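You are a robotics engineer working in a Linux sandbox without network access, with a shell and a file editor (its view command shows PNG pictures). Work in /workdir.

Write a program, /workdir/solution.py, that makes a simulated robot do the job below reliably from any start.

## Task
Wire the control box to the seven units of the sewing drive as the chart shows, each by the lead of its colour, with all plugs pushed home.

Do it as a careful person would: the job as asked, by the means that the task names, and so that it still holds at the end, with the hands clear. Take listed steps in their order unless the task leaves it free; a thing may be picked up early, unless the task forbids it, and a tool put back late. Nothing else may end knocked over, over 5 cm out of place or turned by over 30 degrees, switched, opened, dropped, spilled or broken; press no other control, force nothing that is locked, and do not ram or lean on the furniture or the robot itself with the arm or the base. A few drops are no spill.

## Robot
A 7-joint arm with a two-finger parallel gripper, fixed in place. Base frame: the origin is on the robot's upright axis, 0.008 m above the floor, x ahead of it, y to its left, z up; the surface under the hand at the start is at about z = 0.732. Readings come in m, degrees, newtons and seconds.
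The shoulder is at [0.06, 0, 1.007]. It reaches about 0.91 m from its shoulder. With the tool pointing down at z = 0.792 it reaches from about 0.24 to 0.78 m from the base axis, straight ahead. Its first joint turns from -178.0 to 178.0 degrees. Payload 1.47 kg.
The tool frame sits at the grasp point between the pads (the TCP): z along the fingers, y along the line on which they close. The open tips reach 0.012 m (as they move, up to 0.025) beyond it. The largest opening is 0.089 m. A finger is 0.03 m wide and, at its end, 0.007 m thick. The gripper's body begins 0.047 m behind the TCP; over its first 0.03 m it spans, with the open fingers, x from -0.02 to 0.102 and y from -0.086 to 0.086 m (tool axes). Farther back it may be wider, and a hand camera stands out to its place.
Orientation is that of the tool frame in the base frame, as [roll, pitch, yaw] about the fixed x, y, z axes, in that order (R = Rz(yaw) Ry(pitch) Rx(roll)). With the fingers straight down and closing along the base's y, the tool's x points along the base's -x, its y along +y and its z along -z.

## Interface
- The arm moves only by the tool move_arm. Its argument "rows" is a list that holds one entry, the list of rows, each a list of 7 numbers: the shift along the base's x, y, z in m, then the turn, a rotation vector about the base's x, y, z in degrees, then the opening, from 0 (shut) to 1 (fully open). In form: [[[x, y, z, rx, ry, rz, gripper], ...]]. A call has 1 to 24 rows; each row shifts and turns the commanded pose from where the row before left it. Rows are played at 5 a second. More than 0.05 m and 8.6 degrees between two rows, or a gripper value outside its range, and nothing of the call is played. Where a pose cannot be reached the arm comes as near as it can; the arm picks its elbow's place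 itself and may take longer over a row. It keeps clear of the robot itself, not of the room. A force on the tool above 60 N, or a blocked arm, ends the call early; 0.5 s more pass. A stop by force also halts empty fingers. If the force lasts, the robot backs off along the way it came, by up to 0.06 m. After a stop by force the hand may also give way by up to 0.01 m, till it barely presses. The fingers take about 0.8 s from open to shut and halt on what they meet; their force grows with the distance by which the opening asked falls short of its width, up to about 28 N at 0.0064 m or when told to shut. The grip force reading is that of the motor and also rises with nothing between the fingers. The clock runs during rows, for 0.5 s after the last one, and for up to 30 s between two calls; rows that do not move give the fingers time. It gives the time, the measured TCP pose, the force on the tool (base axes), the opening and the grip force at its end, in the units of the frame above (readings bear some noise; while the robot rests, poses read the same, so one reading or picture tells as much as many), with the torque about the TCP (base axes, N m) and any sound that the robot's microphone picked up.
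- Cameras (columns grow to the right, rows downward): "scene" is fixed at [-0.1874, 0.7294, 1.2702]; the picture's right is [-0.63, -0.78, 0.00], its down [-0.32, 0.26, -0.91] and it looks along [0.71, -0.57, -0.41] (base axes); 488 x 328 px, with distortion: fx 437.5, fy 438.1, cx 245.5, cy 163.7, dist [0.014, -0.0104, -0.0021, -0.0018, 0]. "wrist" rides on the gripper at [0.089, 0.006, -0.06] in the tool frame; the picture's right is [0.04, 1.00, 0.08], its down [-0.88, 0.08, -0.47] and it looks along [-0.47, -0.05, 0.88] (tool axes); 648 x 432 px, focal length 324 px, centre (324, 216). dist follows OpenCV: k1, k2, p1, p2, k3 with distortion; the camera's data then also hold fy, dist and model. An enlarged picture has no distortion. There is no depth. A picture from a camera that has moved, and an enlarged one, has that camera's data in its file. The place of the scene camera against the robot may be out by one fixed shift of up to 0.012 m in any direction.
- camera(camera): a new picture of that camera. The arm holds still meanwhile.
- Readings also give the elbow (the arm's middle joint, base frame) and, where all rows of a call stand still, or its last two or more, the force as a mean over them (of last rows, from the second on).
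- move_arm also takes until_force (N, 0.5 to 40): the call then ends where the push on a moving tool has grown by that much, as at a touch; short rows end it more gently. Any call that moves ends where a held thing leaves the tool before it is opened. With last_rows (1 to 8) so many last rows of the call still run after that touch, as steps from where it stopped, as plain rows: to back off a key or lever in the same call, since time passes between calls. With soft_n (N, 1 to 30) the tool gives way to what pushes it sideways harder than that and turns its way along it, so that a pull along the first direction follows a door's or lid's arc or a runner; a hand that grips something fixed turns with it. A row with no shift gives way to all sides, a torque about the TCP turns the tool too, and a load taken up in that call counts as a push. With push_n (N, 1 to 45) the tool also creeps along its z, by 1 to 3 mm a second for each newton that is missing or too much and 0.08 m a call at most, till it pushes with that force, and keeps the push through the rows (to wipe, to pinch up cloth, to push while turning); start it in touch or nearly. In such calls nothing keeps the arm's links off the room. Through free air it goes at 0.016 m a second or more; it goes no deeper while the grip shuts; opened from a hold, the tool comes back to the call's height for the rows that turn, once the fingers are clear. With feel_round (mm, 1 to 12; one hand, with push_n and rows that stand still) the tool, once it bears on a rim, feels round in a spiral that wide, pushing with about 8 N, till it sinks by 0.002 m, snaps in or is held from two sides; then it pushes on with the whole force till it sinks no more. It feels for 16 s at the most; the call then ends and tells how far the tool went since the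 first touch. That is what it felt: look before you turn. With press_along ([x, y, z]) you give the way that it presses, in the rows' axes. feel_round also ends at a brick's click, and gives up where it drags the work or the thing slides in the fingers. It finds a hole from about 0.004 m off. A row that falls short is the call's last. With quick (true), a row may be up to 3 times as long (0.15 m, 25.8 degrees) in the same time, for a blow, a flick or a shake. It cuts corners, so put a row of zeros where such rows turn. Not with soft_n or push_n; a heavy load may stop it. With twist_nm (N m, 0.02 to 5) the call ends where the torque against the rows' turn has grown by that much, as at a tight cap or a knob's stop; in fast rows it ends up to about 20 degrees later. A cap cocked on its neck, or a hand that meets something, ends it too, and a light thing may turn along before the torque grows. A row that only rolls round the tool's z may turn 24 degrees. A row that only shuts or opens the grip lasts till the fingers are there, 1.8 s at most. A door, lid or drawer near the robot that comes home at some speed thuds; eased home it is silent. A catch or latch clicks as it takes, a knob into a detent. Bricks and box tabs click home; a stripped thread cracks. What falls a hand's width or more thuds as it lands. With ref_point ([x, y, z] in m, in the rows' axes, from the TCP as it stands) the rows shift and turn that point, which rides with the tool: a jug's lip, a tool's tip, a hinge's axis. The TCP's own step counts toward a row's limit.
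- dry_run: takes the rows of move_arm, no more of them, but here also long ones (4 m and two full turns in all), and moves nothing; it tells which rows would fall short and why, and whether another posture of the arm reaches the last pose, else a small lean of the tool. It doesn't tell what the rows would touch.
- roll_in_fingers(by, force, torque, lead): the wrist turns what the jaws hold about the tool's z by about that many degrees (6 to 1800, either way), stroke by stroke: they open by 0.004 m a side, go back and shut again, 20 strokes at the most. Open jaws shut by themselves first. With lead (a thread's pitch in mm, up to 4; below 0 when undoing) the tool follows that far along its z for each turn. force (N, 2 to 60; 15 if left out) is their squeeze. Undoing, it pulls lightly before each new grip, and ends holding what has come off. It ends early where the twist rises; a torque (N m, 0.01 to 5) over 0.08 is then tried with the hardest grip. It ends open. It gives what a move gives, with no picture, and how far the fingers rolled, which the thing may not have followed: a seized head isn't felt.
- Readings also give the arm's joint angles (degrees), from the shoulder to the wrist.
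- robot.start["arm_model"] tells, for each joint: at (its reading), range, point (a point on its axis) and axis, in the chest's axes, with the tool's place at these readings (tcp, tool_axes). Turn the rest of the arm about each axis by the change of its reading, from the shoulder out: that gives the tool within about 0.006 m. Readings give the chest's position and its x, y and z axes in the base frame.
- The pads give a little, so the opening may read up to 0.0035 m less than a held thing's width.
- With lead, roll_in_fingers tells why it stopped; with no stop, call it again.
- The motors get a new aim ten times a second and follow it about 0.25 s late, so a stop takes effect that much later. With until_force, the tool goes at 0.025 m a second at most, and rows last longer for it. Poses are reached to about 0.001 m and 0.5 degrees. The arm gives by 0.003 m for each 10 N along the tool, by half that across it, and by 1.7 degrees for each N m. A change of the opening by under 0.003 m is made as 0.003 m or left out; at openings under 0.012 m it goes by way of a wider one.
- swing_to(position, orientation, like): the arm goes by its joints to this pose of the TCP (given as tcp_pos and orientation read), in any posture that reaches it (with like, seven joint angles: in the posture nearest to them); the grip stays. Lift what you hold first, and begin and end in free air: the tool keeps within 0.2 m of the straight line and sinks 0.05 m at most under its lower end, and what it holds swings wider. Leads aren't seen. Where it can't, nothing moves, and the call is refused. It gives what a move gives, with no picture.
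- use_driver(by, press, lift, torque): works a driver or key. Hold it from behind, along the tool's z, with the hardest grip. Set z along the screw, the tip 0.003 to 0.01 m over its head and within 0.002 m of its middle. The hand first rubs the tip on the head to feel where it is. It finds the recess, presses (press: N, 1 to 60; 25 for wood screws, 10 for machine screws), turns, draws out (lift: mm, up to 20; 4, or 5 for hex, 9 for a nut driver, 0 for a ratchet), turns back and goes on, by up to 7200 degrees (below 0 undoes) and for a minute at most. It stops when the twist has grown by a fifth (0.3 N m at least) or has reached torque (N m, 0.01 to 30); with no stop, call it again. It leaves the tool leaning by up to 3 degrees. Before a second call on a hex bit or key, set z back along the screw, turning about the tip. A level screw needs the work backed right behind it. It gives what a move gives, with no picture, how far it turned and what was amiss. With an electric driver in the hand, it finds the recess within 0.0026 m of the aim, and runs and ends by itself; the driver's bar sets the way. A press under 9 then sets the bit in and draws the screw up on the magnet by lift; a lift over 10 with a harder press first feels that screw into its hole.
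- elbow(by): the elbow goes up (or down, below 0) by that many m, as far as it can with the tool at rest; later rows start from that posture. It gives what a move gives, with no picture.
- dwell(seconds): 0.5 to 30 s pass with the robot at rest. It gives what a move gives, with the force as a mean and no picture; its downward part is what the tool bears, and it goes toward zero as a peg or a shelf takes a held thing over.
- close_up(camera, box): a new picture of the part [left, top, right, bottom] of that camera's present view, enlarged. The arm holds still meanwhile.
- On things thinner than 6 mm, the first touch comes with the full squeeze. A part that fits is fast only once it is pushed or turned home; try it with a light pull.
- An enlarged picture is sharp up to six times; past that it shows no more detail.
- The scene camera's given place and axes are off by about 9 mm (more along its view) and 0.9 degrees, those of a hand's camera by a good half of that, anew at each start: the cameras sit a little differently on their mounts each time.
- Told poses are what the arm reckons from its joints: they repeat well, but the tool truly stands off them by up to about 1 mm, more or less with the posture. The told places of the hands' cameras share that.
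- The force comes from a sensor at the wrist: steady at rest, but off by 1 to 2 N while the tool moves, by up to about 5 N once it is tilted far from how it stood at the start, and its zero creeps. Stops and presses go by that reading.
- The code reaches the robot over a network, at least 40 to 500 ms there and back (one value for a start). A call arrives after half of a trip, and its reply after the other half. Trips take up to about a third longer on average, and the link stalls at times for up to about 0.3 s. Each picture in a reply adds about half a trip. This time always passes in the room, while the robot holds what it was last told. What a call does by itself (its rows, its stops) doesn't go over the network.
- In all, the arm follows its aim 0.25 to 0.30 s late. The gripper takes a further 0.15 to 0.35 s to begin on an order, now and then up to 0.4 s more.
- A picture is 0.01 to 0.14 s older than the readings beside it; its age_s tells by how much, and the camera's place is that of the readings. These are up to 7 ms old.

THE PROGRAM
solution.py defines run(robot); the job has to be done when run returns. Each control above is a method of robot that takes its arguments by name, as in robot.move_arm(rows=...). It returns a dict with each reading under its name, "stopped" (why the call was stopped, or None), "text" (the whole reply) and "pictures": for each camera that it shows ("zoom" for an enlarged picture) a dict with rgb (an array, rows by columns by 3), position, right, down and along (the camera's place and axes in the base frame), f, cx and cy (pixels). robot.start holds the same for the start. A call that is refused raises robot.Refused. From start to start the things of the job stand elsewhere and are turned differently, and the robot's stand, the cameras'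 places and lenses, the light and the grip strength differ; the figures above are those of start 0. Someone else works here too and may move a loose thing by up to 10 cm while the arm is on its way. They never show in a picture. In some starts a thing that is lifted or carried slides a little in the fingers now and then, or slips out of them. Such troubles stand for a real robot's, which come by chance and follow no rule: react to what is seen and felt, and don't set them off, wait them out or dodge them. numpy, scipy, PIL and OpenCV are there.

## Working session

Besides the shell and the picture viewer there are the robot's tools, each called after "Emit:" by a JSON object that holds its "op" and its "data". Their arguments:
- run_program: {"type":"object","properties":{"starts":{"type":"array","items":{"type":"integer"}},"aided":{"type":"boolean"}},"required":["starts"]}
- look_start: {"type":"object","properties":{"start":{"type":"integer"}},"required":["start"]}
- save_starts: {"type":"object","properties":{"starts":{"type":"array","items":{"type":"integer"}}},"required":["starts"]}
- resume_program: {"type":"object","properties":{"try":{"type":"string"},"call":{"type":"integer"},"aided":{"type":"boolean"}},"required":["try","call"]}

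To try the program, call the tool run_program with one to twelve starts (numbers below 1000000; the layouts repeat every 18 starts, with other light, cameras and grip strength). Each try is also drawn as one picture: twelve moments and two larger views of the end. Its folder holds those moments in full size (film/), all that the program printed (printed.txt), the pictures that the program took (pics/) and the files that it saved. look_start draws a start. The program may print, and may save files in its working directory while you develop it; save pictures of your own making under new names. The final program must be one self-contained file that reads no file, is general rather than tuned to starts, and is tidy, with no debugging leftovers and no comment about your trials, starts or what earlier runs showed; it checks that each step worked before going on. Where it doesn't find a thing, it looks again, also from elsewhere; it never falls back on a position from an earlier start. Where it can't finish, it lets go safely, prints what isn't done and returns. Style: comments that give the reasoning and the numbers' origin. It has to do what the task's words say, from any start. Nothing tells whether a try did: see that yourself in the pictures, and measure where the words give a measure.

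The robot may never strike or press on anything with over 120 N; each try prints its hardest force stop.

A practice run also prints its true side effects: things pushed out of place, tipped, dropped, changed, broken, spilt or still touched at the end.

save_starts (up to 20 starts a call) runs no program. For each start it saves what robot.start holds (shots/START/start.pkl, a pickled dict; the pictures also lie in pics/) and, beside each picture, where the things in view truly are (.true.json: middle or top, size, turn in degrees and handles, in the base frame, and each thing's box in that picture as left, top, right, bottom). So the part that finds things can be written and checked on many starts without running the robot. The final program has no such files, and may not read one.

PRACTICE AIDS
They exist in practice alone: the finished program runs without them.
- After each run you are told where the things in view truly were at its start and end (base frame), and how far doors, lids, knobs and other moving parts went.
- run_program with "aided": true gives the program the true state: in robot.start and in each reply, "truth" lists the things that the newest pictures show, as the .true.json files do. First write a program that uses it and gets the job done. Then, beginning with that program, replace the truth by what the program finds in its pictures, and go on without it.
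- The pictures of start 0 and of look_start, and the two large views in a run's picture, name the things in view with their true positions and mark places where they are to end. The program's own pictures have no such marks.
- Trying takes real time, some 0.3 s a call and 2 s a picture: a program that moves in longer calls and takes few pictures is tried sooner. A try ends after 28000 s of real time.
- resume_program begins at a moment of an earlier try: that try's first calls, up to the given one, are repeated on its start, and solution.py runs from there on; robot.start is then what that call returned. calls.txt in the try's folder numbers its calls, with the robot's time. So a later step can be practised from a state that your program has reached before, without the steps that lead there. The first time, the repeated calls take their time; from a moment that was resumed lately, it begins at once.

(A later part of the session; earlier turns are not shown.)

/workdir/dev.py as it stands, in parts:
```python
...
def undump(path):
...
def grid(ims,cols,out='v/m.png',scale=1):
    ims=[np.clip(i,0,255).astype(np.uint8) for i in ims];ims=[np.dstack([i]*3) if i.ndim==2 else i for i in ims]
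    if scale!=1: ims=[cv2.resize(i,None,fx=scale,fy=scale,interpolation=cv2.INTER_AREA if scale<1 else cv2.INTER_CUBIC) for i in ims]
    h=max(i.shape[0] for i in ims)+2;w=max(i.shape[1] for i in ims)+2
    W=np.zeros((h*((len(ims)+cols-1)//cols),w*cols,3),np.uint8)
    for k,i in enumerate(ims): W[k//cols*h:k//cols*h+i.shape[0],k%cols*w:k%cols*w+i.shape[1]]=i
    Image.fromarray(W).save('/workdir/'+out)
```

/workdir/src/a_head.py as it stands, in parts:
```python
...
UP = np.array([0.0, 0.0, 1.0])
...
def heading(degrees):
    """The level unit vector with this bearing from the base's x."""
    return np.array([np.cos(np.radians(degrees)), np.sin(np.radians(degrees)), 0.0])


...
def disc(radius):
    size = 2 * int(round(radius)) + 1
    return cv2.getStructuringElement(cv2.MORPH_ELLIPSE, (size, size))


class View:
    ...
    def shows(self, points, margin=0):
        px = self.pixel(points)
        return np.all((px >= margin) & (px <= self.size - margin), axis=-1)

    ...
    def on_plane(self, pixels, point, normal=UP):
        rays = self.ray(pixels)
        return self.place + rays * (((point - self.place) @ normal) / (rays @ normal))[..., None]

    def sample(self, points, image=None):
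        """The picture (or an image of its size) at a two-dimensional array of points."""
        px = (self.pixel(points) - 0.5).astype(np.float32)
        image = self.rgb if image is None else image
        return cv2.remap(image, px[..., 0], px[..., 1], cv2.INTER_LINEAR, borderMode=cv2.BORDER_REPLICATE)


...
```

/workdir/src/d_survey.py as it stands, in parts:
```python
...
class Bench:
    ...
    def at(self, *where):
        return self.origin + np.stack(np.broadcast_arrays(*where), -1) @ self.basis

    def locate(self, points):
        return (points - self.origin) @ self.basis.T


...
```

View /workdir/v/m.png

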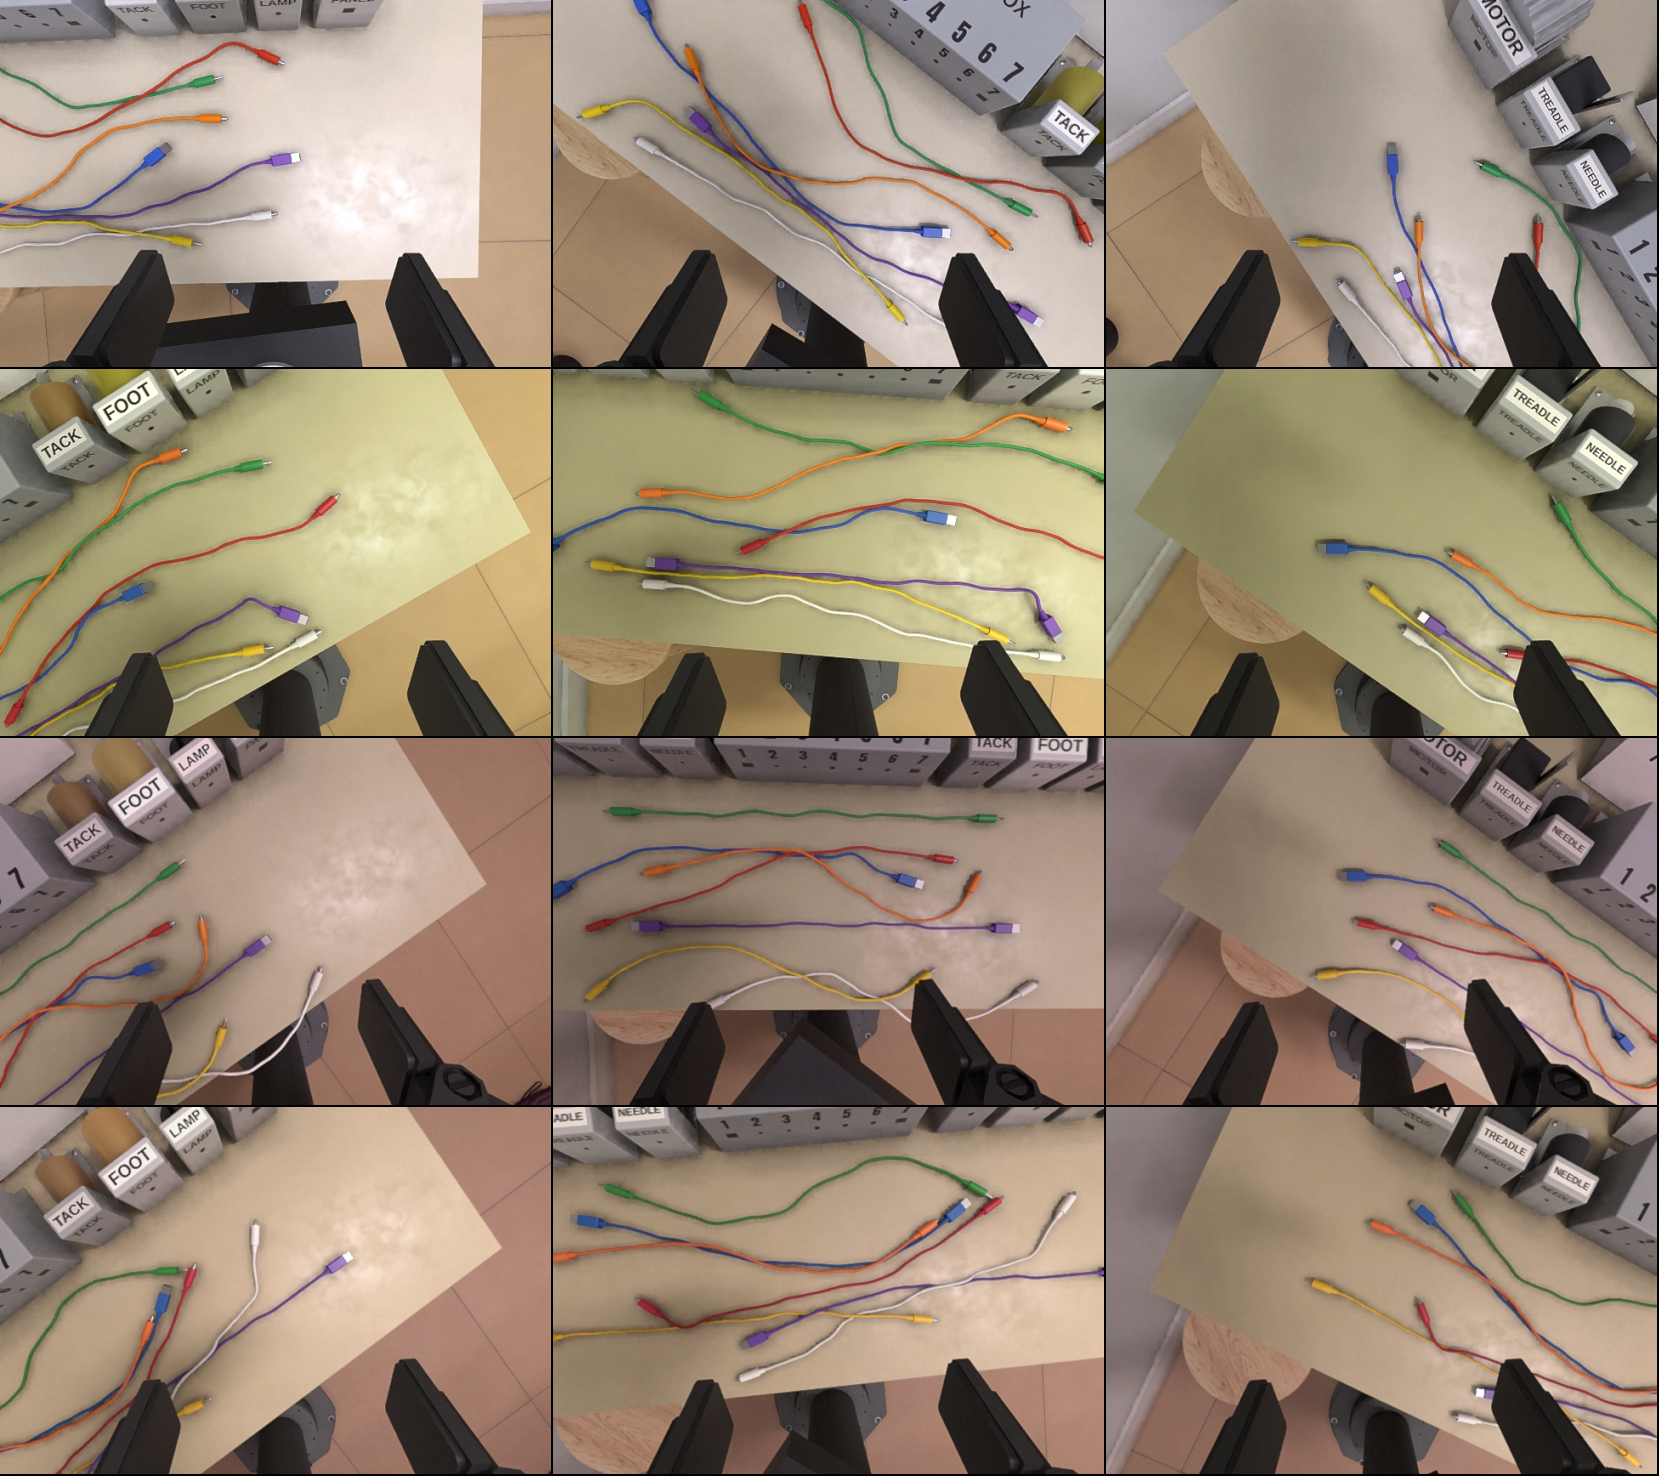

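Emit:
{"op": "run_program", "data": {"starts": [9,10,11,12,13,14,15,16,17], "aided": true}}

```text
start 9: the program ran to its end; ended at 67 s after 52 calls; force stops 0; side effects: none; picture: runs/016_start9/film.png
truly, at the start (base frame, m): blue lead middle [0.429, 0.109, 0.746]; blue plug middle [0.412, 0.351, 0.75], turned 7.0 degrees; blue plug middle [0.425, -0.132, 0.749], turned -151.0 degrees; green lead middle [0.484, -0.012, 0.748]; green plug middle [0.562, 0.205, 0.749], turned -62.0 degrees; green plug middle [0.454, -0.263, 0.749], turned 167.0 degrees; yellow lead middle [0.372, 0.174, 0.746]; yellow plug middle [0.38, -0.083, 0.749], turned -170.0 degrees; red lead middle [0.508, 0.083, 0.746]; red plug middle [0.565, -0.155, 0.749], turned 178.0 degrees; white lead middle [0.338, 0.097, 0.746]; white plug middle [0.327, 0.353, 0.749], turned 2.0 degrees; white plug middle [0.348, -0.159, 0.749], turned -175.0 degrees; orange lead middle [0.478, 0.146, 0.746]; orange plug middle [0.478, -0.111, 0.749], turned -180.0 degrees; purple lead middle [0.388, -0.001, 0.746]
truly, at the end (base frame, m): blue lead middle [0.429, 0.109, 0.746]; blue plug middle [0.412, 0.351, 0.75], turned 7.0 degrees; blue plug middle [0.425, -0.132, 0.749], turned -151.0 degrees; green lead middle [0.484, -0.012, 0.748]; green plug middle [0.562, 0.205, 0.749], turned -62.0 degrees; green plug middle [0.454, -0.263, 0.749], turned 167.0 degrees; yellow lead middle [0.372, 0.174, 0.746]; yellow plug middle [0.387, 0.432, 0.749], turned -4.0 degrees; yellow plug middle [0.38, -0.083, 0.749], turned -170.0 degrees; red lead middle [0.508, 0.083, 0.746]; red plug middle [0.511, 0.335, 0.749], turned -10.0 degrees; red plug middle [0.565, -0.155, 0.749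], turned 178.0 degrees; white lead middle [0.338, 0.097, 0.746]; white plug middle [0.327, 0.353, 0.749], turned 2.0 degrees; white plug middle [0.348, -0.159, 0.749], turned -175.0 degrees; orange lead middle [0.478, 0.146, 0.746]

start 10: the program ran to its end; ended at 75 s after 43 calls; force stops 0; side effects: none; picture: runs/016_start10/film.png
truly, at the start (base frame, m): blue lead middle [0.324, 0.506, 0.747]; blue plug middle [0.123, 0.645, 0.747], turned 36.0 degrees; blue plug middle [0.506, 0.366, 0.747], turned -167.0 degrees; green lead middle [0.536, 0.362, 0.745]; green plug middle [0.384, 0.572, 0.747], turned 32.0 degrees; green plug middle [0.696, 0.16, 0.747], turned -141.0 degrees; yellow lead middle [0.273, 0.353, 0.744]; yellow plug middle [0.075, 0.519, 0.747], turned 46.0 degrees; yellow plug middle [0.455, 0.172, 0.747], turned -152.0 degrees; red lead middle [0.447, 0.363, 0.745]; red plug middle [0.303, 0.574, 0.747], turned 37.0 degrees; red plug middle [0.595, 0.154, 0.747], turned -144.0 degrees; white lead middle [0.345, 0.234, 0.744]; white plug middle [0.144, 0.384, 0.747], turned 47.0 degrees; white plug middle [0.51, 0.05, 0.747], turned -152.0 degrees; orange lead middle [0.475, 0.418, 0.745]
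truly, at the end (base frame, m): blue lead middle [0.324, 0.506, 0.747]; blue plug middle [0.123, 0.645, 0.747], turned 36.0 degrees; blue plug middle [0.506, 0.366, 0.747], turned -167.0 degrees; green lead middle [0.536, 0.362, 0.745]; green plug middle [0.384, 0.572, 0.747], turned 32.0 degrees; green plug middle [0.696, 0.16, 0.747], turned -141.0 degrees; yellow lead middle [0.273, 0.353, 0.744]; yellow plug middle [0.075, 0.519, 0.747], turned 46.0 degrees; yellow plug middle [0.455, 0.172, 0.747], turned -152.0 degrees; red lead middle [0.447, 0.363, 0.745]; red plug middle [0.303, 0.574, 0.747], turned 37.0 degrees; red plug middle [0.595, 0.154, 0.747], turned -144.0 degrees; white lead middle [0.345, 0.234, 0.744]; white plug middle [0.144, 0.384, 0.747], turned 47.0 degrees; white plug middle [0.51, 0.05, 0.747], turned -152.0 degrees; orange lead middle [0.475, 0.418, 0.745]

start 11: the program ran to its end; ended at 80 s after 52 calls; force stops 0; side effects: none; picture: runs/016_start11/film.png
truly, at the start (base frame, m): blue lead middle [0.207, 0.506, 0.754]; blue plug middle [0.029, 0.656, 0.755], turned 17.0 degrees; blue plug middle [0.438, 0.424, 0.755], turned -123.0 degrees; green lead middle [0.313, 0.438, 0.754]; green plug middle [0.111, 0.593, 0.755], turned 45.0 degrees; green plug middle [0.481, 0.264, 0.755], turned -177.0 degrees; yellow lead middle [0.122, 0.358, 0.753]; yellow plug middle [-0.081, 0.471, 0.755], turned 94.0 degrees; yellow plug middle [0.288, 0.174, 0.755], turned -117.0 degrees; red lead middle [0.304, 0.433, 0.754]; red plug middle [0.165, 0.642, 0.755], turned 55.0 degrees; red plug middle [0.448, 0.224, 0.755], turned -156.0 degrees; white lead middle [0.245, 0.256, 0.752]; white plug middle [0.036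, 0.402, 0.755], turned 55.0 degrees; white plug middle [0.452, 0.107, 0.755], turned -125.0 degrees; orange lead middle [0.23, 0.481, 0.753]
truly, at the end (base frame, m): blue lead middle [0.207, 0.506, 0.754]; blue plug middle [0.029, 0.656, 0.755], turned 17.0 degrees; blue plug middle [0.438, 0.424, 0.755], turned -123.0 degrees; green lead middle [0.313, 0.438, 0.754]; green plug middle [0.111, 0.593, 0.755], turned 45.0 degrees; green plug middle [0.481, 0.264, 0.755], turned -177.0 degrees; yellow lead middle [0.122, 0.358, 0.753]; yellow plug middle [-0.081, 0.471, 0.755], turned 94.0 degrees; yellow plug middle [0.288, 0.174, 0.755], turned -117.0 degrees; red lead middle [0.304, 0.433, 0.754]; red plug middle [0.165, 0.642, 0.755], turned 55.0 degrees; red plug middle [0.448, 0.224, 0.755], turned -156.0 degrees; white lead middle [0.245, 0.256, 0.752]; white plug middle [0.036, 0.402, 0.755], turned 55.0 degrees; white plug middle [0.452, 0.107, 0.755], turned -125.0 degrees; orange lead middle [0.23, 0.481, 0.753]

start 12: the program ran to its end; ended at 76 s after 51 calls; force stops 0; side effects: none; picture: runs/016_start12/film.png
truly, at the start (base frame, m): blue lead middle [0.198, 0.525, 0.74]; blue plug middle [0.022, 0.712, 0.743], turned 43.0 degrees; blue plug middle [0.371, 0.335, 0.743], turned -137.0 degrees; green lead middle [0.35, 0.556, 0.74]; green plug middle [0.49, 0.363, 0.743], turned 168.0 degrees; yellow lead middle [0.184, 0.428, 0.74]; yellow plug middle [-0.011, 0.579, 0.743], turned 58.0 degrees; yellow plug middle [0.351, 0.264, 0.743], turned -84.0 degrees; red lead middle [0.283, 0.466, 0.741]; red plug middle [0.092, 0.588, 0.743], turned 95.0 degrees; red plug middle [0.455, 0.29, 0.743], turned -123.0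 degrees; white lead middle [0.24, 0.301, 0.74]; white plug middle [0.077, 0.492, 0.743], turned 27.0 degrees; white plug middle [0.396, 0.105, 0.743], turned -161.0 degrees; orange lead middle [0.294, 0.498, 0.74]; orange plug middle [0.115, 0.678, 0.743], turned 62.0 degrees
truly, at the end (base frame, m): blue lead middle [0.198, 0.525, 0.74]; blue plug middle [0.022, 0.712, 0.743], turned 43.0 degrees; blue plug middle [0.371, 0.335, 0.743], turned -137.0 degrees; green lead middle [0.35, 0.556, 0.74]; green plug middle [0.49, 0.363, 0.743], turned 168.0 degrees; yellow lead middle [0.184, 0.428, 0.74]; yellow plug middle [-0.011, 0.579, 0.743], turned 58.0 degrees; yellow plug middle [0.351, 0.264, 0.743], turned -84.0 degrees; red lead middle [0.283, 0.466, 0.741]; red plug middle [0.455, 0.29, 0.743], turned -123.0 degrees; white lead middle [0.24, 0.301, 0.74]; white plug middle [0.077, 0.492, 0.743], turned 27.0 degrees; white plug middle [0.396, 0.105, 0.743], turned -161.0 degrees; orange lead middle [0.294, 0.498, 0.74]; orange plug middle [0.475, 0.319, 0.743], turned -129.0 degrees; purple lead middle [0.417, 0.355, 0.74]

start 13: the program ran to its end; ended at 70 s after 47 calls; force stops 0; side effects: none; picture: runs/016_start13/film.png
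truly, at the start (base frame, m): blue lead middle [0.212, 0.512, 0.749]; blue plug middle [0.091, 0.723, 0.752], turned 1.0 degrees; blue plug middle [0.401, 0.345, 0.752], turned -114.0 degrees; green lead middle [0.388, 0.49, 0.749]; green plug middle [0.254, 0.699, 0.752], turned 43.0 degrees; green plug middle [0.564, 0.356, 0.752], turned -79.0 degrees; yellow lead middle [0.212, 0.409, 0.75]; yellow plug middle [0.031, 0.583, 0.752], turned 38.0 degrees; yellow plug middle [0.335, 0.19, 0.752], turned -162.0 degrees; red lead middle [0.403, 0.399, 0.749]; red plug middle [0.262, 0.612, 0.752], turned 34.0 degrees; red plug middle [0.551, 0.198, 0.752], turned -125.0 degrees; white lead middle [0.307, 0.281, 0.749]; white plug middle [0.114, 0.442, 0.752], turned 68.0 degrees; white plug middle [0.472, 0.09, 0.752], turned -125.0 degrees; orange lead middle [0.282, 0.547, 0.75]
truly, at the end (base frame, m): blue lead middle [0.212, 0.512, 0.749]; blue plug middle [0.091, 0.723, 0.752], turned 1.0 degrees; blue plug middle [0.401, 0.345, 0.752], turned -114.0 degrees; green lead middle [0.388, 0.49, 0.749]; green plug middle [0.254, 0.699, 0.752], turned 43.0 degrees; green plug middle [0.564, 0.356, 0.752], turned -79.0 degrees; yellow lead middle [0.212, 0.409, 0.75]; yellow plug middle [0.031, 0.583, 0.752], turned 38.0 degrees; yellow plug middle [0.335, 0.19, 0.752], turned -162.0 degrees; red lead middle [0.403, 0.399, 0.749]; red plug middle [0.262, 0.612, 0.752], turned 34.0 degrees; red plug middle [0.551, 0.198, 0.752], turned -125.0 degrees; white lead middle [0.307, 0.281, 0.749]; white plug middle [0.114, 0.442, 0.752], turned 68.0 degrees; white plug middle [0.472, 0.09, 0.752], turned -125.0 degrees; orange lead middle [0.282, 0.547, 0.75]

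start 14: the program ran to its end; ended at 66 s after 48 calls; force stops 0; side effects: none; picture: runs/016_start14/film.png
truly, at the start (base frame, m): blue lead middle [0.268, 0.34, 0.741]; blue plug middle [0.045, 0.461, 0.745], turned 54.0 degrees; blue plug middle [0.462, 0.184, 0.745], turned -142.0 degrees; green lead middle [0.514, 0.346, 0.742]; green plug middle [0.318, 0.505, 0.744], turned 64.0 degrees; green plug middle [0.684, 0.155, 0.744], turned -148.0 degrees; yellow lead middle [0.204, 0.301, 0.742]; yellow plug middle [0.002, 0.461, 0.744], turned 56.0 degrees; yellow plug middle [0.409, 0.144, 0.744], turned -124.0 degrees; red lead middle [0.54, 0.276, 0.742]; red plug middle [0.349, 0.433, 0.745], turned 63.0 degrees; red plug middle [0.702, 0.089, 0.744], turned -159.0 degrees; white lead middle [0.231, 0.2, 0.741]; white plug middle [0.076, 0.377, 0.744], turned -6.0 degrees; white plug middle [0.419, 0.031, 0.744], turned -135.0 degrees; orange lead middle [0.325, 0.434, 0.741]
truly, at the end (base frame, m): blue lead middle [0.268, 0.34, 0.741]; blue plug middle [0.045, 0.461, 0.745], turned 54.0 degrees; blue plug middle [0.462, 0.184, 0.745], turned -142.0 degrees; green lead middle [0.514, 0.346, 0.742]; green plug middle [0.318, 0.505, 0.744], turned 64.0 degrees; green plug middle [0.684, 0.155, 0.744], turned -148.0 degrees; yellow lead middle [0.204, 0.301, 0.742]; yellow plug middle [0.002, 0.461, 0.744], turned 56.0 degrees; yellow plug middle [0.409, 0.144, 0.744], turned -124.0 degrees; red lead middle [0.54, 0.276, 0.742]; red plug middle [0.349, 0.433, 0.745], turned 63.0 degrees; red plug middle [0.702, 0.089, 0.744], turned -159.0 degrees; white lead middle [0.231, 0.2, 0.741]; white plug middle [0.076,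 0.377, 0.744], turned -6.0 degrees; white plug middle [0.419, 0.031, 0.744], turned -135.0 degrees; orange lead middle [0.325, 0.434, 0.741]

start 15: the program ran to its end; ended at 76 s after 46 calls; force stops 0; side effects: none; picture: runs/016_start15/film.png
truly, at the start (base frame, m): blue lead middle [0.38, 0.238, 0.749]; blue plug middle [0.365, 0.495, 0.752], turned 3.0 degrees; blue plug middle [0.39, -0.018, 0.752], turned -177.0 degrees; green lead middle [0.449, 0.135, 0.749]; green plug middle [0.399, 0.387, 0.752], turned 11.0 degrees; green plug middle [0.497, -0.118, 0.752], turned -168.0 degrees; yellow lead middle [0.321, 0.156, 0.75]; yellow plug middle [0.319, 0.41, 0.752], turned -8.0 degrees; yellow plug middle [0.321, -0.098, 0.752], turned 171.0 degrees; red lead middle [0.432, 0.079, 0.75]; red plug middle [0.463, 0.333, 0.752], turned -5.0 degrees; red plug middle [0.399, -0.174, 0.752], turned 172.0 degrees; white lead middle [0.333, 0.068, 0.751]; white plug middle [0.349, 0.321, 0.752], turned 5.0 degrees; white plug middle [0.28, -0.18, 0.752], turned 161.0 degrees; orange lead middle [0.529, 0.214, 0.749]
truly, at the end (base frame, m): blue lead middle [0.38, 0.238, 0.749]; blue plug middle [0.365, 0.495, 0.752], turned 3.0 degrees; blue plug middle [0.39, -0.018, 0.752], turned -177.0 degrees; green lead middle [0.449, 0.135, 0.749]; green plug middle [0.399, 0.387, 0.752], turned 11.0 degrees; green plug middle [0.497, -0.118, 0.752], turned -168.0 degrees; yellow lead middle [0.321, 0.156, 0.75]; yellow plug middle [0.319, 0.41, 0.752], turned -8.0 degrees; yellow plug middle [0.321, -0.098, 0.752], turned 171.0 degrees; red lead middle [0.432, 0.079, 0.75]; red plug middle [0.463, 0.333, 0.752], turned -5.0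 degrees; red plug middle [0.399, -0.174, 0.752], turned 172.0 degrees; white lead middle [0.333, 0.068, 0.751]; white plug middle [0.349, 0.321, 0.752], turned 5.0 degrees; white plug middle [0.28, -0.18, 0.752], turned 161.0 degrees; orange lead middle [0.529, 0.214, 0.749]

start 16: the program ran to its end; ended at 80 s after 52 calls; force stops 0; side effects: none; picture: runs/016_start16/film.png
truly, at the start (base frame, m): blue lead middle [0.516, 0.164, 0.752]; blue plug middle [0.558, 0.417, 0.755], turned -9.0 degrees; blue plug middle [0.465, -0.089, 0.755], turned 169.0 degrees; green lead middle [0.545, -0.027, 0.752]; green plug middle [0.585, 0.225, 0.755], turned -14.0 degrees; green plug middle [0.579, -0.265, 0.755], turned -140.0 degrees; yellow lead middle [0.505, 0.15, 0.753]; yellow plug middle [0.597, 0.387, 0.755], turned -6.0 degrees; yellow plug middle [0.4, -0.084, 0.755], turned 147.0 degrees; red lead middle [0.542, -0.091, 0.754]; red plug middle [0.552, 0.158, 0.755], turned -8.0 degrees; red plug middle [0.446, -0.311, 0.755], turned 136.0 degrees; white lead middle [0.367, -0.142, 0.752]; white plug middle [0.393, 0.1, 0.755], turned -29.0 degrees; white plug middle [0.422, -0.388, 0.755], turned -170.0 degrees; orange lead middle [0.604, 0.1, 0.752]
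truly, at the end (base frame, m): blue lead middle [0.516, 0.164, 0.752]; blue plug middle [0.558, 0.417, 0.755], turned -9.0 degrees; blue plug middle [0.465, -0.089, 0.755], turned 169.0 degrees; green lead middle [0.545, -0.027, 0.752]; green plug middle [0.585, 0.225, 0.755], turned -14.0 degrees; green plug middle [0.579, -0.265, 0.755], turned -140.0 degrees; yellow lead middle [0.505, 0.15, 0.753]; yellow plug middle [0.597, 0.387, 0.755], turned -6.0 degrees; yellow plug middle [0.4, -0.084, 0.755], turned 147.0 degrees; red lead middle [0.542, -0.091, 0.754]; red plug middle [0.552, 0.158, 0.755], turned -8.0 degrees; red plug middle [0.446, -0.311, 0.755], turned 136.0 degrees; white lead middle [0.367, -0.142, 0.752]; white plug middle [0.393, 0.1, 0.755], turned -29.0 degrees; orange lead middle [0.604, 0.1, 0.752]; orange plug middle [0.68, 0.338, 0.755], turned -24.0 degrees

start 17: the program ran to its end; ended at 77 s after 62 calls; force stops 0; side effects: none; picture: runs/016_start17/film.png
truly, at the start (base frame, m): blue lead middle [0.393, -0.187, 0.735]; blue plug middle [0.57, 0.0, 0.738], turned -45.0 degrees; blue plug middle [0.203, -0.359, 0.738], turned 126.0 degrees; green lead middle [0.436, -0.284, 0.736]; green plug middle [0.623, -0.146, 0.738], turned -68.0 degrees; green plug middle [0.328, -0.49, 0.738], turned 108.0 degrees; yellow lead middle [0.338, -0.153, 0.735]; yellow plug middle [0.497, 0.048, 0.738], turned -37.0 degrees; yellow plug middle [0.151, -0.328, 0.738], turned 130.0 degrees; red lead middle [0.301, -0.329, 0.735]; red plug middle [0.467, -0.134, 0.738], turned -41.0 degrees; red plug middle [0.133, -0.523, 0.738], turned 139.0 degrees; white lead middle [0.261, -0.198, 0.736]; white plug middle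 [0.391, 0.012, 0.738], turned -42.0 degrees; white plug middle [0.101, -0.389, 0.738], turned 119.0 degrees; orange lead middle [0.512, -0.165, 0.735]
truly, at the end (base frame, m): blue lead middle [0.393, -0.187, 0.735]; blue plug middle [0.57, 0.0, 0.738], turned -45.0 degrees; blue plug middle [0.203, -0.359, 0.738], turned 126.0 degrees; green lead middle [0.436, -0.284, 0.736]; green plug middle [0.328, -0.49, 0.738], turned 108.0 degrees; yellow lead middle [0.338, -0.153, 0.735]; yellow plug middle [0.151, -0.328, 0.738], turned 130.0 degrees; red lead middle [0.301, -0.329, 0.735]; red plug middle [0.133, -0.523, 0.738], turned 139.0 degrees; white lead middle [0.261, -0.198, 0.736]; white plug middle [0.391, 0.012, 0.738], turned -42.0 degrees; white plug middle [0.101, -0.389, 0.738], turned 119.0 degrees; orange lead middle [0.512, -0.165, 0.735]; orange plug middle [0.329, -0.343, 0.738], turned 131.0 degrees; purple lead middle [0.3, -0.252, 0.735]; purple plug middle [0.458, -0.049, 0.738], turned -38.0 degrees
```

```bash
cd /workdir && mkdir -p data && for s in $(seq 0 17); do ln -sfn $(ls -d /workdir/runs/01[56]_start$s) data/$s; done; for s in $(seq 9 17); do f=data/$s/log.txt; echo $s $(grep -c 'box rows' $f) $(grep -c circle $f) $(grep -c 'out of reach' $f) $(grep '^\[' $f | wc -l) $(grep adjust $f | tail -1 | sed 's/.*\] \[/[/') $(grep origin $f); done; cat > t7.py <<'E'
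exec(open('dev.py').read())
ims=[]
for s in range(18):
    V,b,fix,P,C=undump(f'data/{s}/over.pkl')
    l=np.arange(.52,-.5,-.0017);o=np.arange(-.01,.38,.0017)
    G=b.at(l[None],o[:,None],.005)
    best=np.zeros(G.shape[:2]);im=np.zeros(G.shape)
    for v in V:
        s_=v.sample(G);q=v.shows(G,3)/np.linalg.norm(G-v.place,axis=2)*np.where(cv2.dilate((s_.max(2)<45).astype(np.uint8),disc(3))>0,.1,1)
        m=q>best;im[m]=s_[m];best=np.maximum(q,best)
    cv2.putText(im,str(s),(5,20),0,.7,(255,0,0),2)
    ims.append(im)
    e=np.array([b.locate(np.array(t['centre']))[2] for t in P]);print(s,round(float(np.median(e))*1e3,1),end='; ')
grid(ims,3)
E
python t7.py
```

```text
9 4 3 0 14 [2.2488, -1.1972, -1.6247, -1.0425, -9.9439, -4.9169] 0.6877 origin [0.5973, 0.0534, 0.7427] -3.2656
10 3 3 2 14 [0.6475, 0.6313, -3.4951, 6.1245, -1.1518, -1.022] 0.5953 origin [0.5085, 0.4549, 0.7416] 42.0176
11 3 3 0 14 [4.7748, -2.2042, 2.2609, -0.9091, 1.618, 5.7732] 0.3683 origin [0.3195, 0.538, 0.7467] 49.5369
12 3 3 2 14 [-3.328, 3.4972, 10.1988, -3.7284, -2.8916, 8.1836] 0.7393 origin [0.4432, 0.5262, 0.7359] 40.6793
13 3 3 6 14 [0.4289, 0.3494, -4.7771, 7.6912, 0.6641, -3.2832] 0.5311 origin [0.4281, 0.534, 0.7445] 44.8127
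14 3 3 0 14 [1.4442, 2.3714, 4.4252, 7.0338, 4.0022, 2.7003] 0.6632 origin [0.473, 0.4034, 0.7382] 46.1311
15 4 3 0 14 [2.2677, 1.5124, 3.5687, -3.0844, 6.6217, -3.4331] 0.6287 origin [0.5608, 0.1166, 0.743] 1.9361
16 3 3 0 14 [9.9863, 7.3134, -7.7936, 8.7732, 4.1071, -3.8652] 0.6453 origin [0.6724, -0.0029, 0.7499] -5.0505
17 4 3 0 14 [-5.452, 1.4699, -6.0194, 2.4999, 7.4037, 2.466] 0.8813 origin [0.509, -0.3135, 0.7326] -38.945
0 7.6; 1 9.0; 2 9.8; 3 7.8; 4 6.8; 5 7.1; 6 7.5; 7 7.2; 8 8.3; 9 6.3; 10 5.4; 11 8.3; 12 7.1; 13 7.5; 14 5.8; 15 9.0; 16 5.1; 17 5.4; 
```

View /workdir/v/m.png

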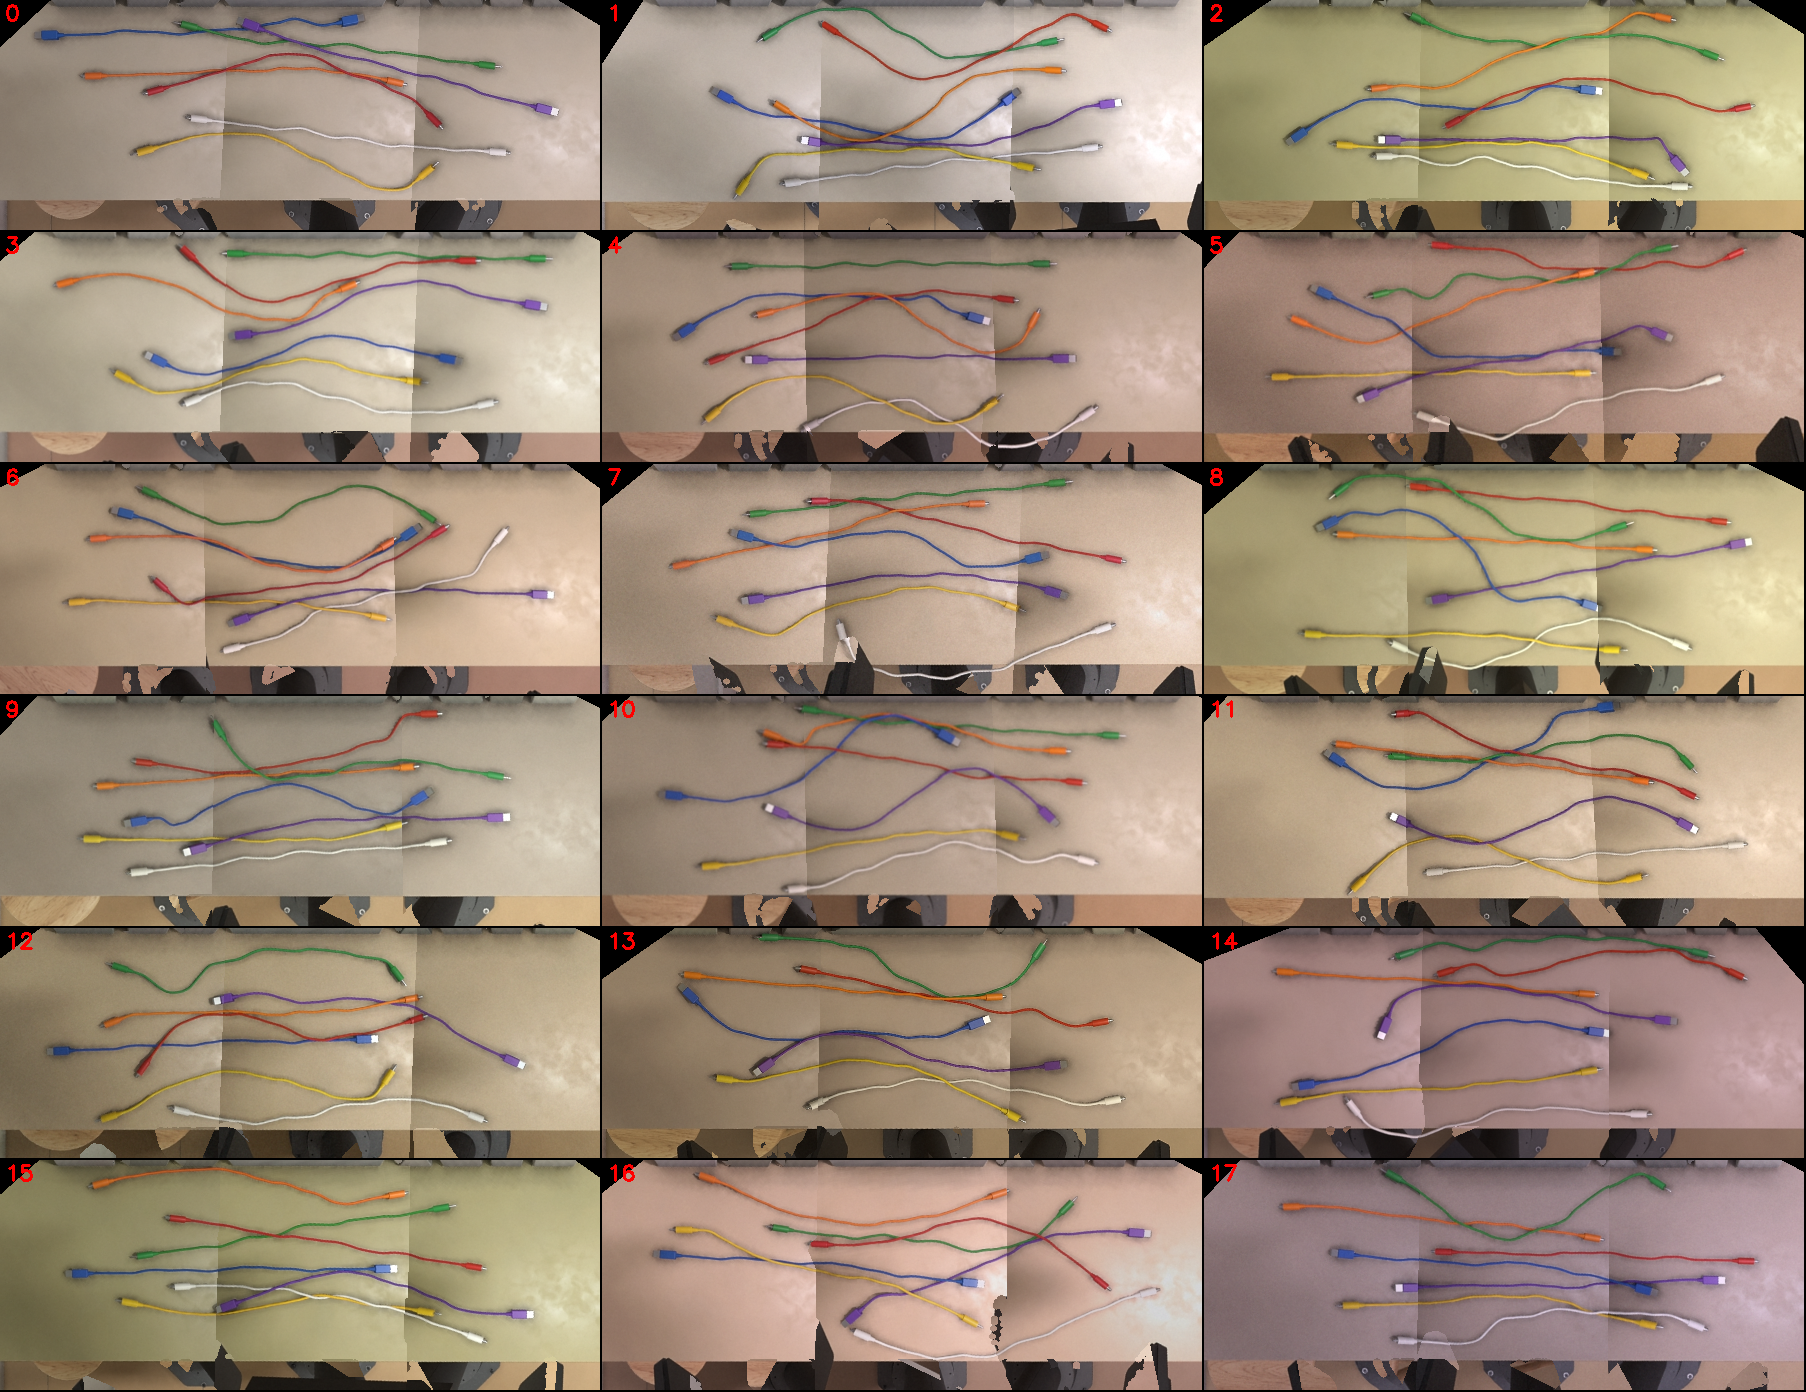

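```bash
cd /workdir
cat > t8.py <<'E'
exec(open('dev.py').read())
ims=[]
for s in range(18):
    V,b,fix,P,C=undump(f'data/{s}/over.pkl')
    for t,v in C:
        if ('white' in t['name'])==(sys.argv[1]=='w'):
            d=heading(t['yaw']+90);n=np.cross(UP,d);c=np.array(t['centre']);c[2]=b.origin[2]+.007
            a=np.arange(-.06,.04,.0004);y=np.arange(.025,-.025,-.0004)
            im=v.sample(c+a[None,:,None]*d+y[:,None,None]*n);cv2.putText(im,str(s),(5,15),0,.5,(255,0,0),1);ims.append(im)
grid(ims,7)
E
python t8.py w; cp v/m.png v/m2.png; python t8.py c
```

```text
(no output)
```

View /workdir/v/m2.png

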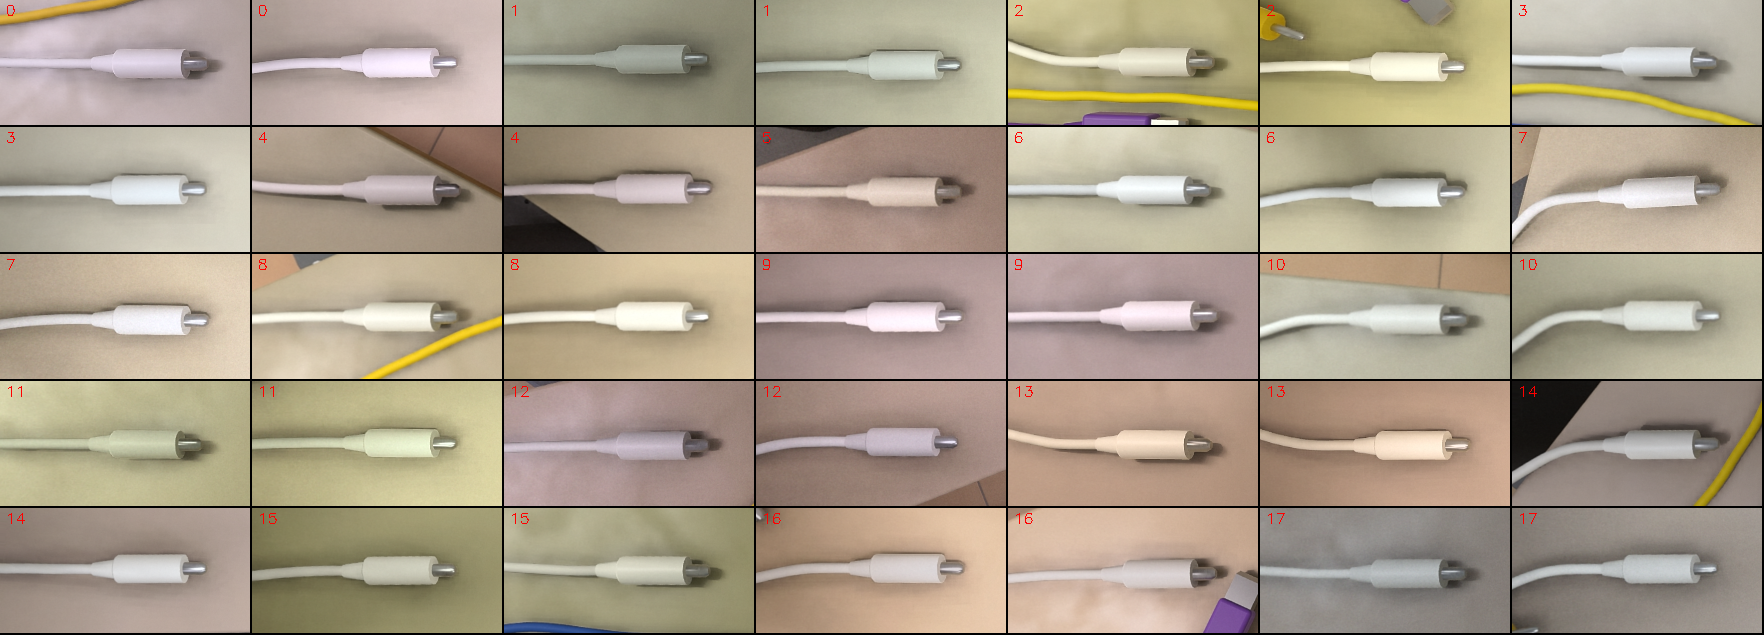

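View /workdir/v/m.png

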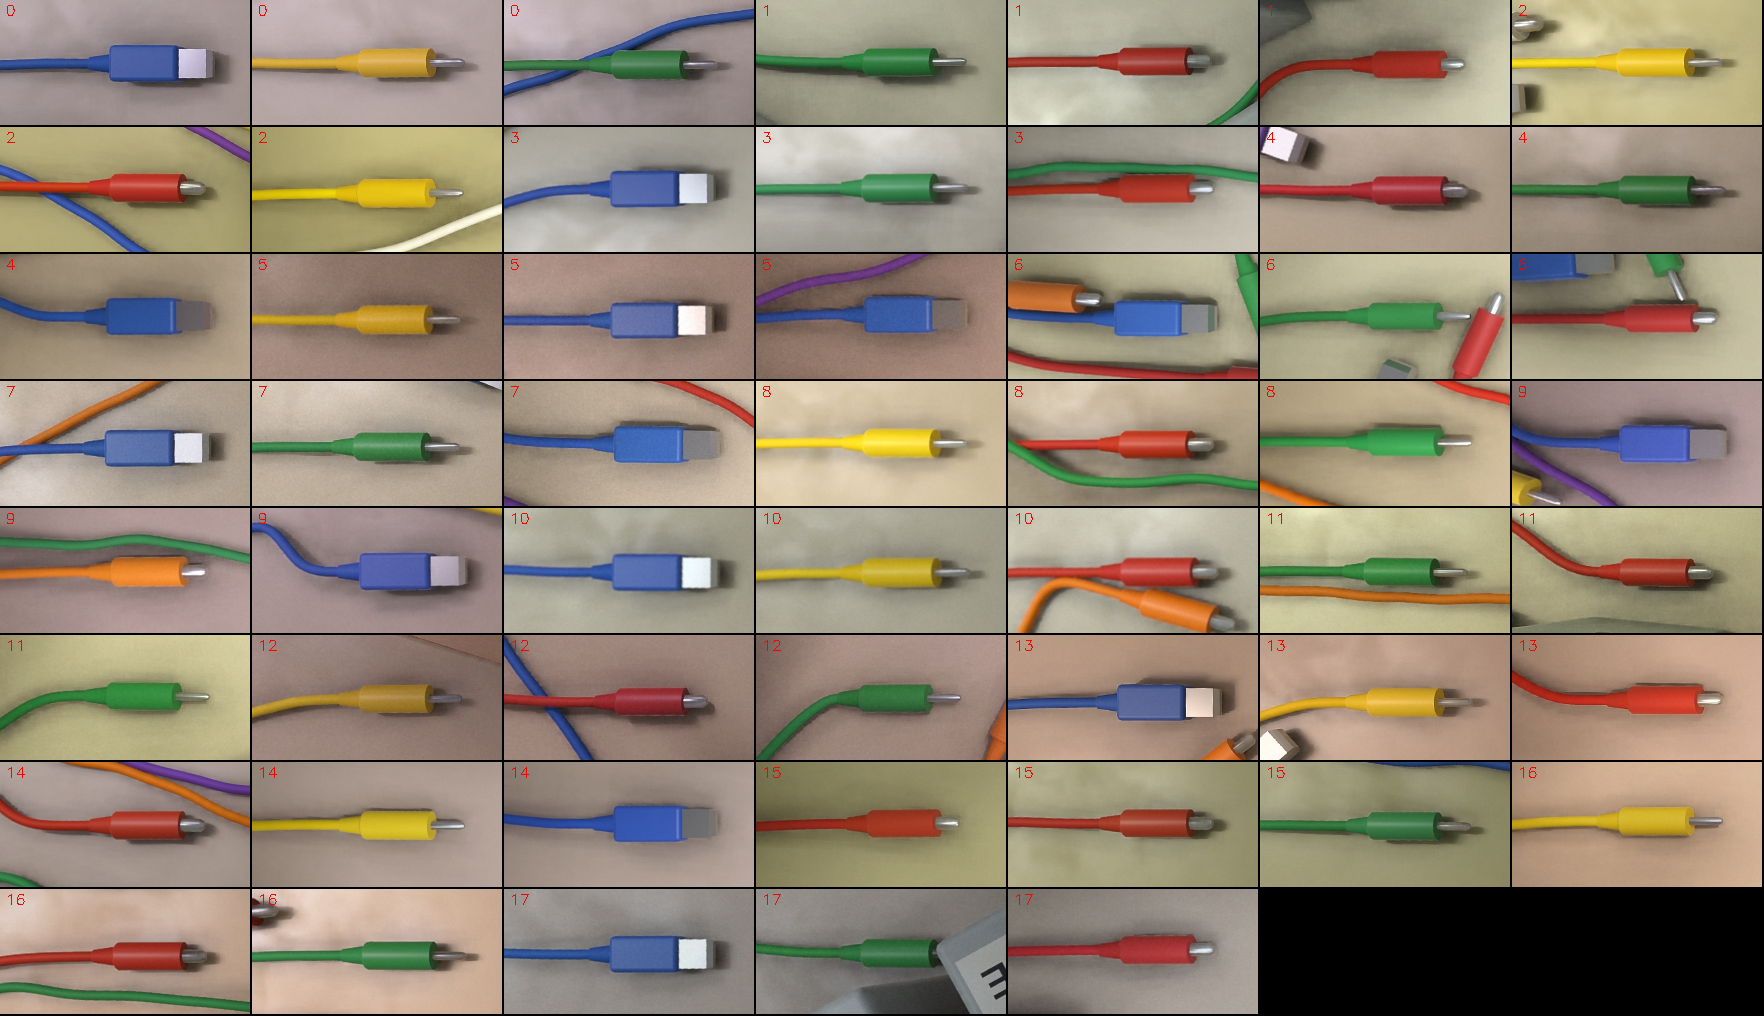

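```bash
cd /workdir && cat > t9.py <<'E'
exec(open('dev.py').read())
rows=[]
for s in range(18):
    V,b,fix,P,C=undump(f'data/{s}/over.pkl')
    for group in (V,[v for t,v in C]):
        H=np.zeros(360)
        for v in group:
            px=np.stack(np.meshgrid(np.arange(648)+.5,np.arange(432)+.5),-1)
            l,o,_=np.moveaxis(b.locate(v.on_plane(px,b.origin)),-1,0)
            rgb=cv2.GaussianBlur(v.rgb.astype(np.float32),(0,0),.7)
            m=(o>.005)&(o<.32)&(np.abs(l)<.5)&(rgb.max(2)>55)
            n=rgb/np.median(rgb[m],0)
            hsv=cv2.cvtColor(n.astype(np.float32),cv2.COLOR_RGB2HSV)
            k=m&(hsv[...,1]>.45)
            H+=np.bincount(hsv[...,0][k].astype(int)%360,minlength=360)
        H=np.roll(H,40);H=np.sqrt(H/H.max())
        im=np.zeros((26,360,3));
        col=cv2.cvtColor(np.stack([(np.arange(360)-40)%360,np.ones(360),np.ones(360)],-1)[None].astype(np.float32),cv2.COLOR_HSV2RGB)*255
        im=(np.arange(26)[::-1,None]<H[None]*26)[...,None]*col
        im[:,::20]=np.maximum(im[:,::20],60)
        rows.append(cv2.resize(im,None,fx=2.4,fy=1.5,interpolation=0))
grid(rows,2)
E
python t9.py
```

```text
(no output)
```

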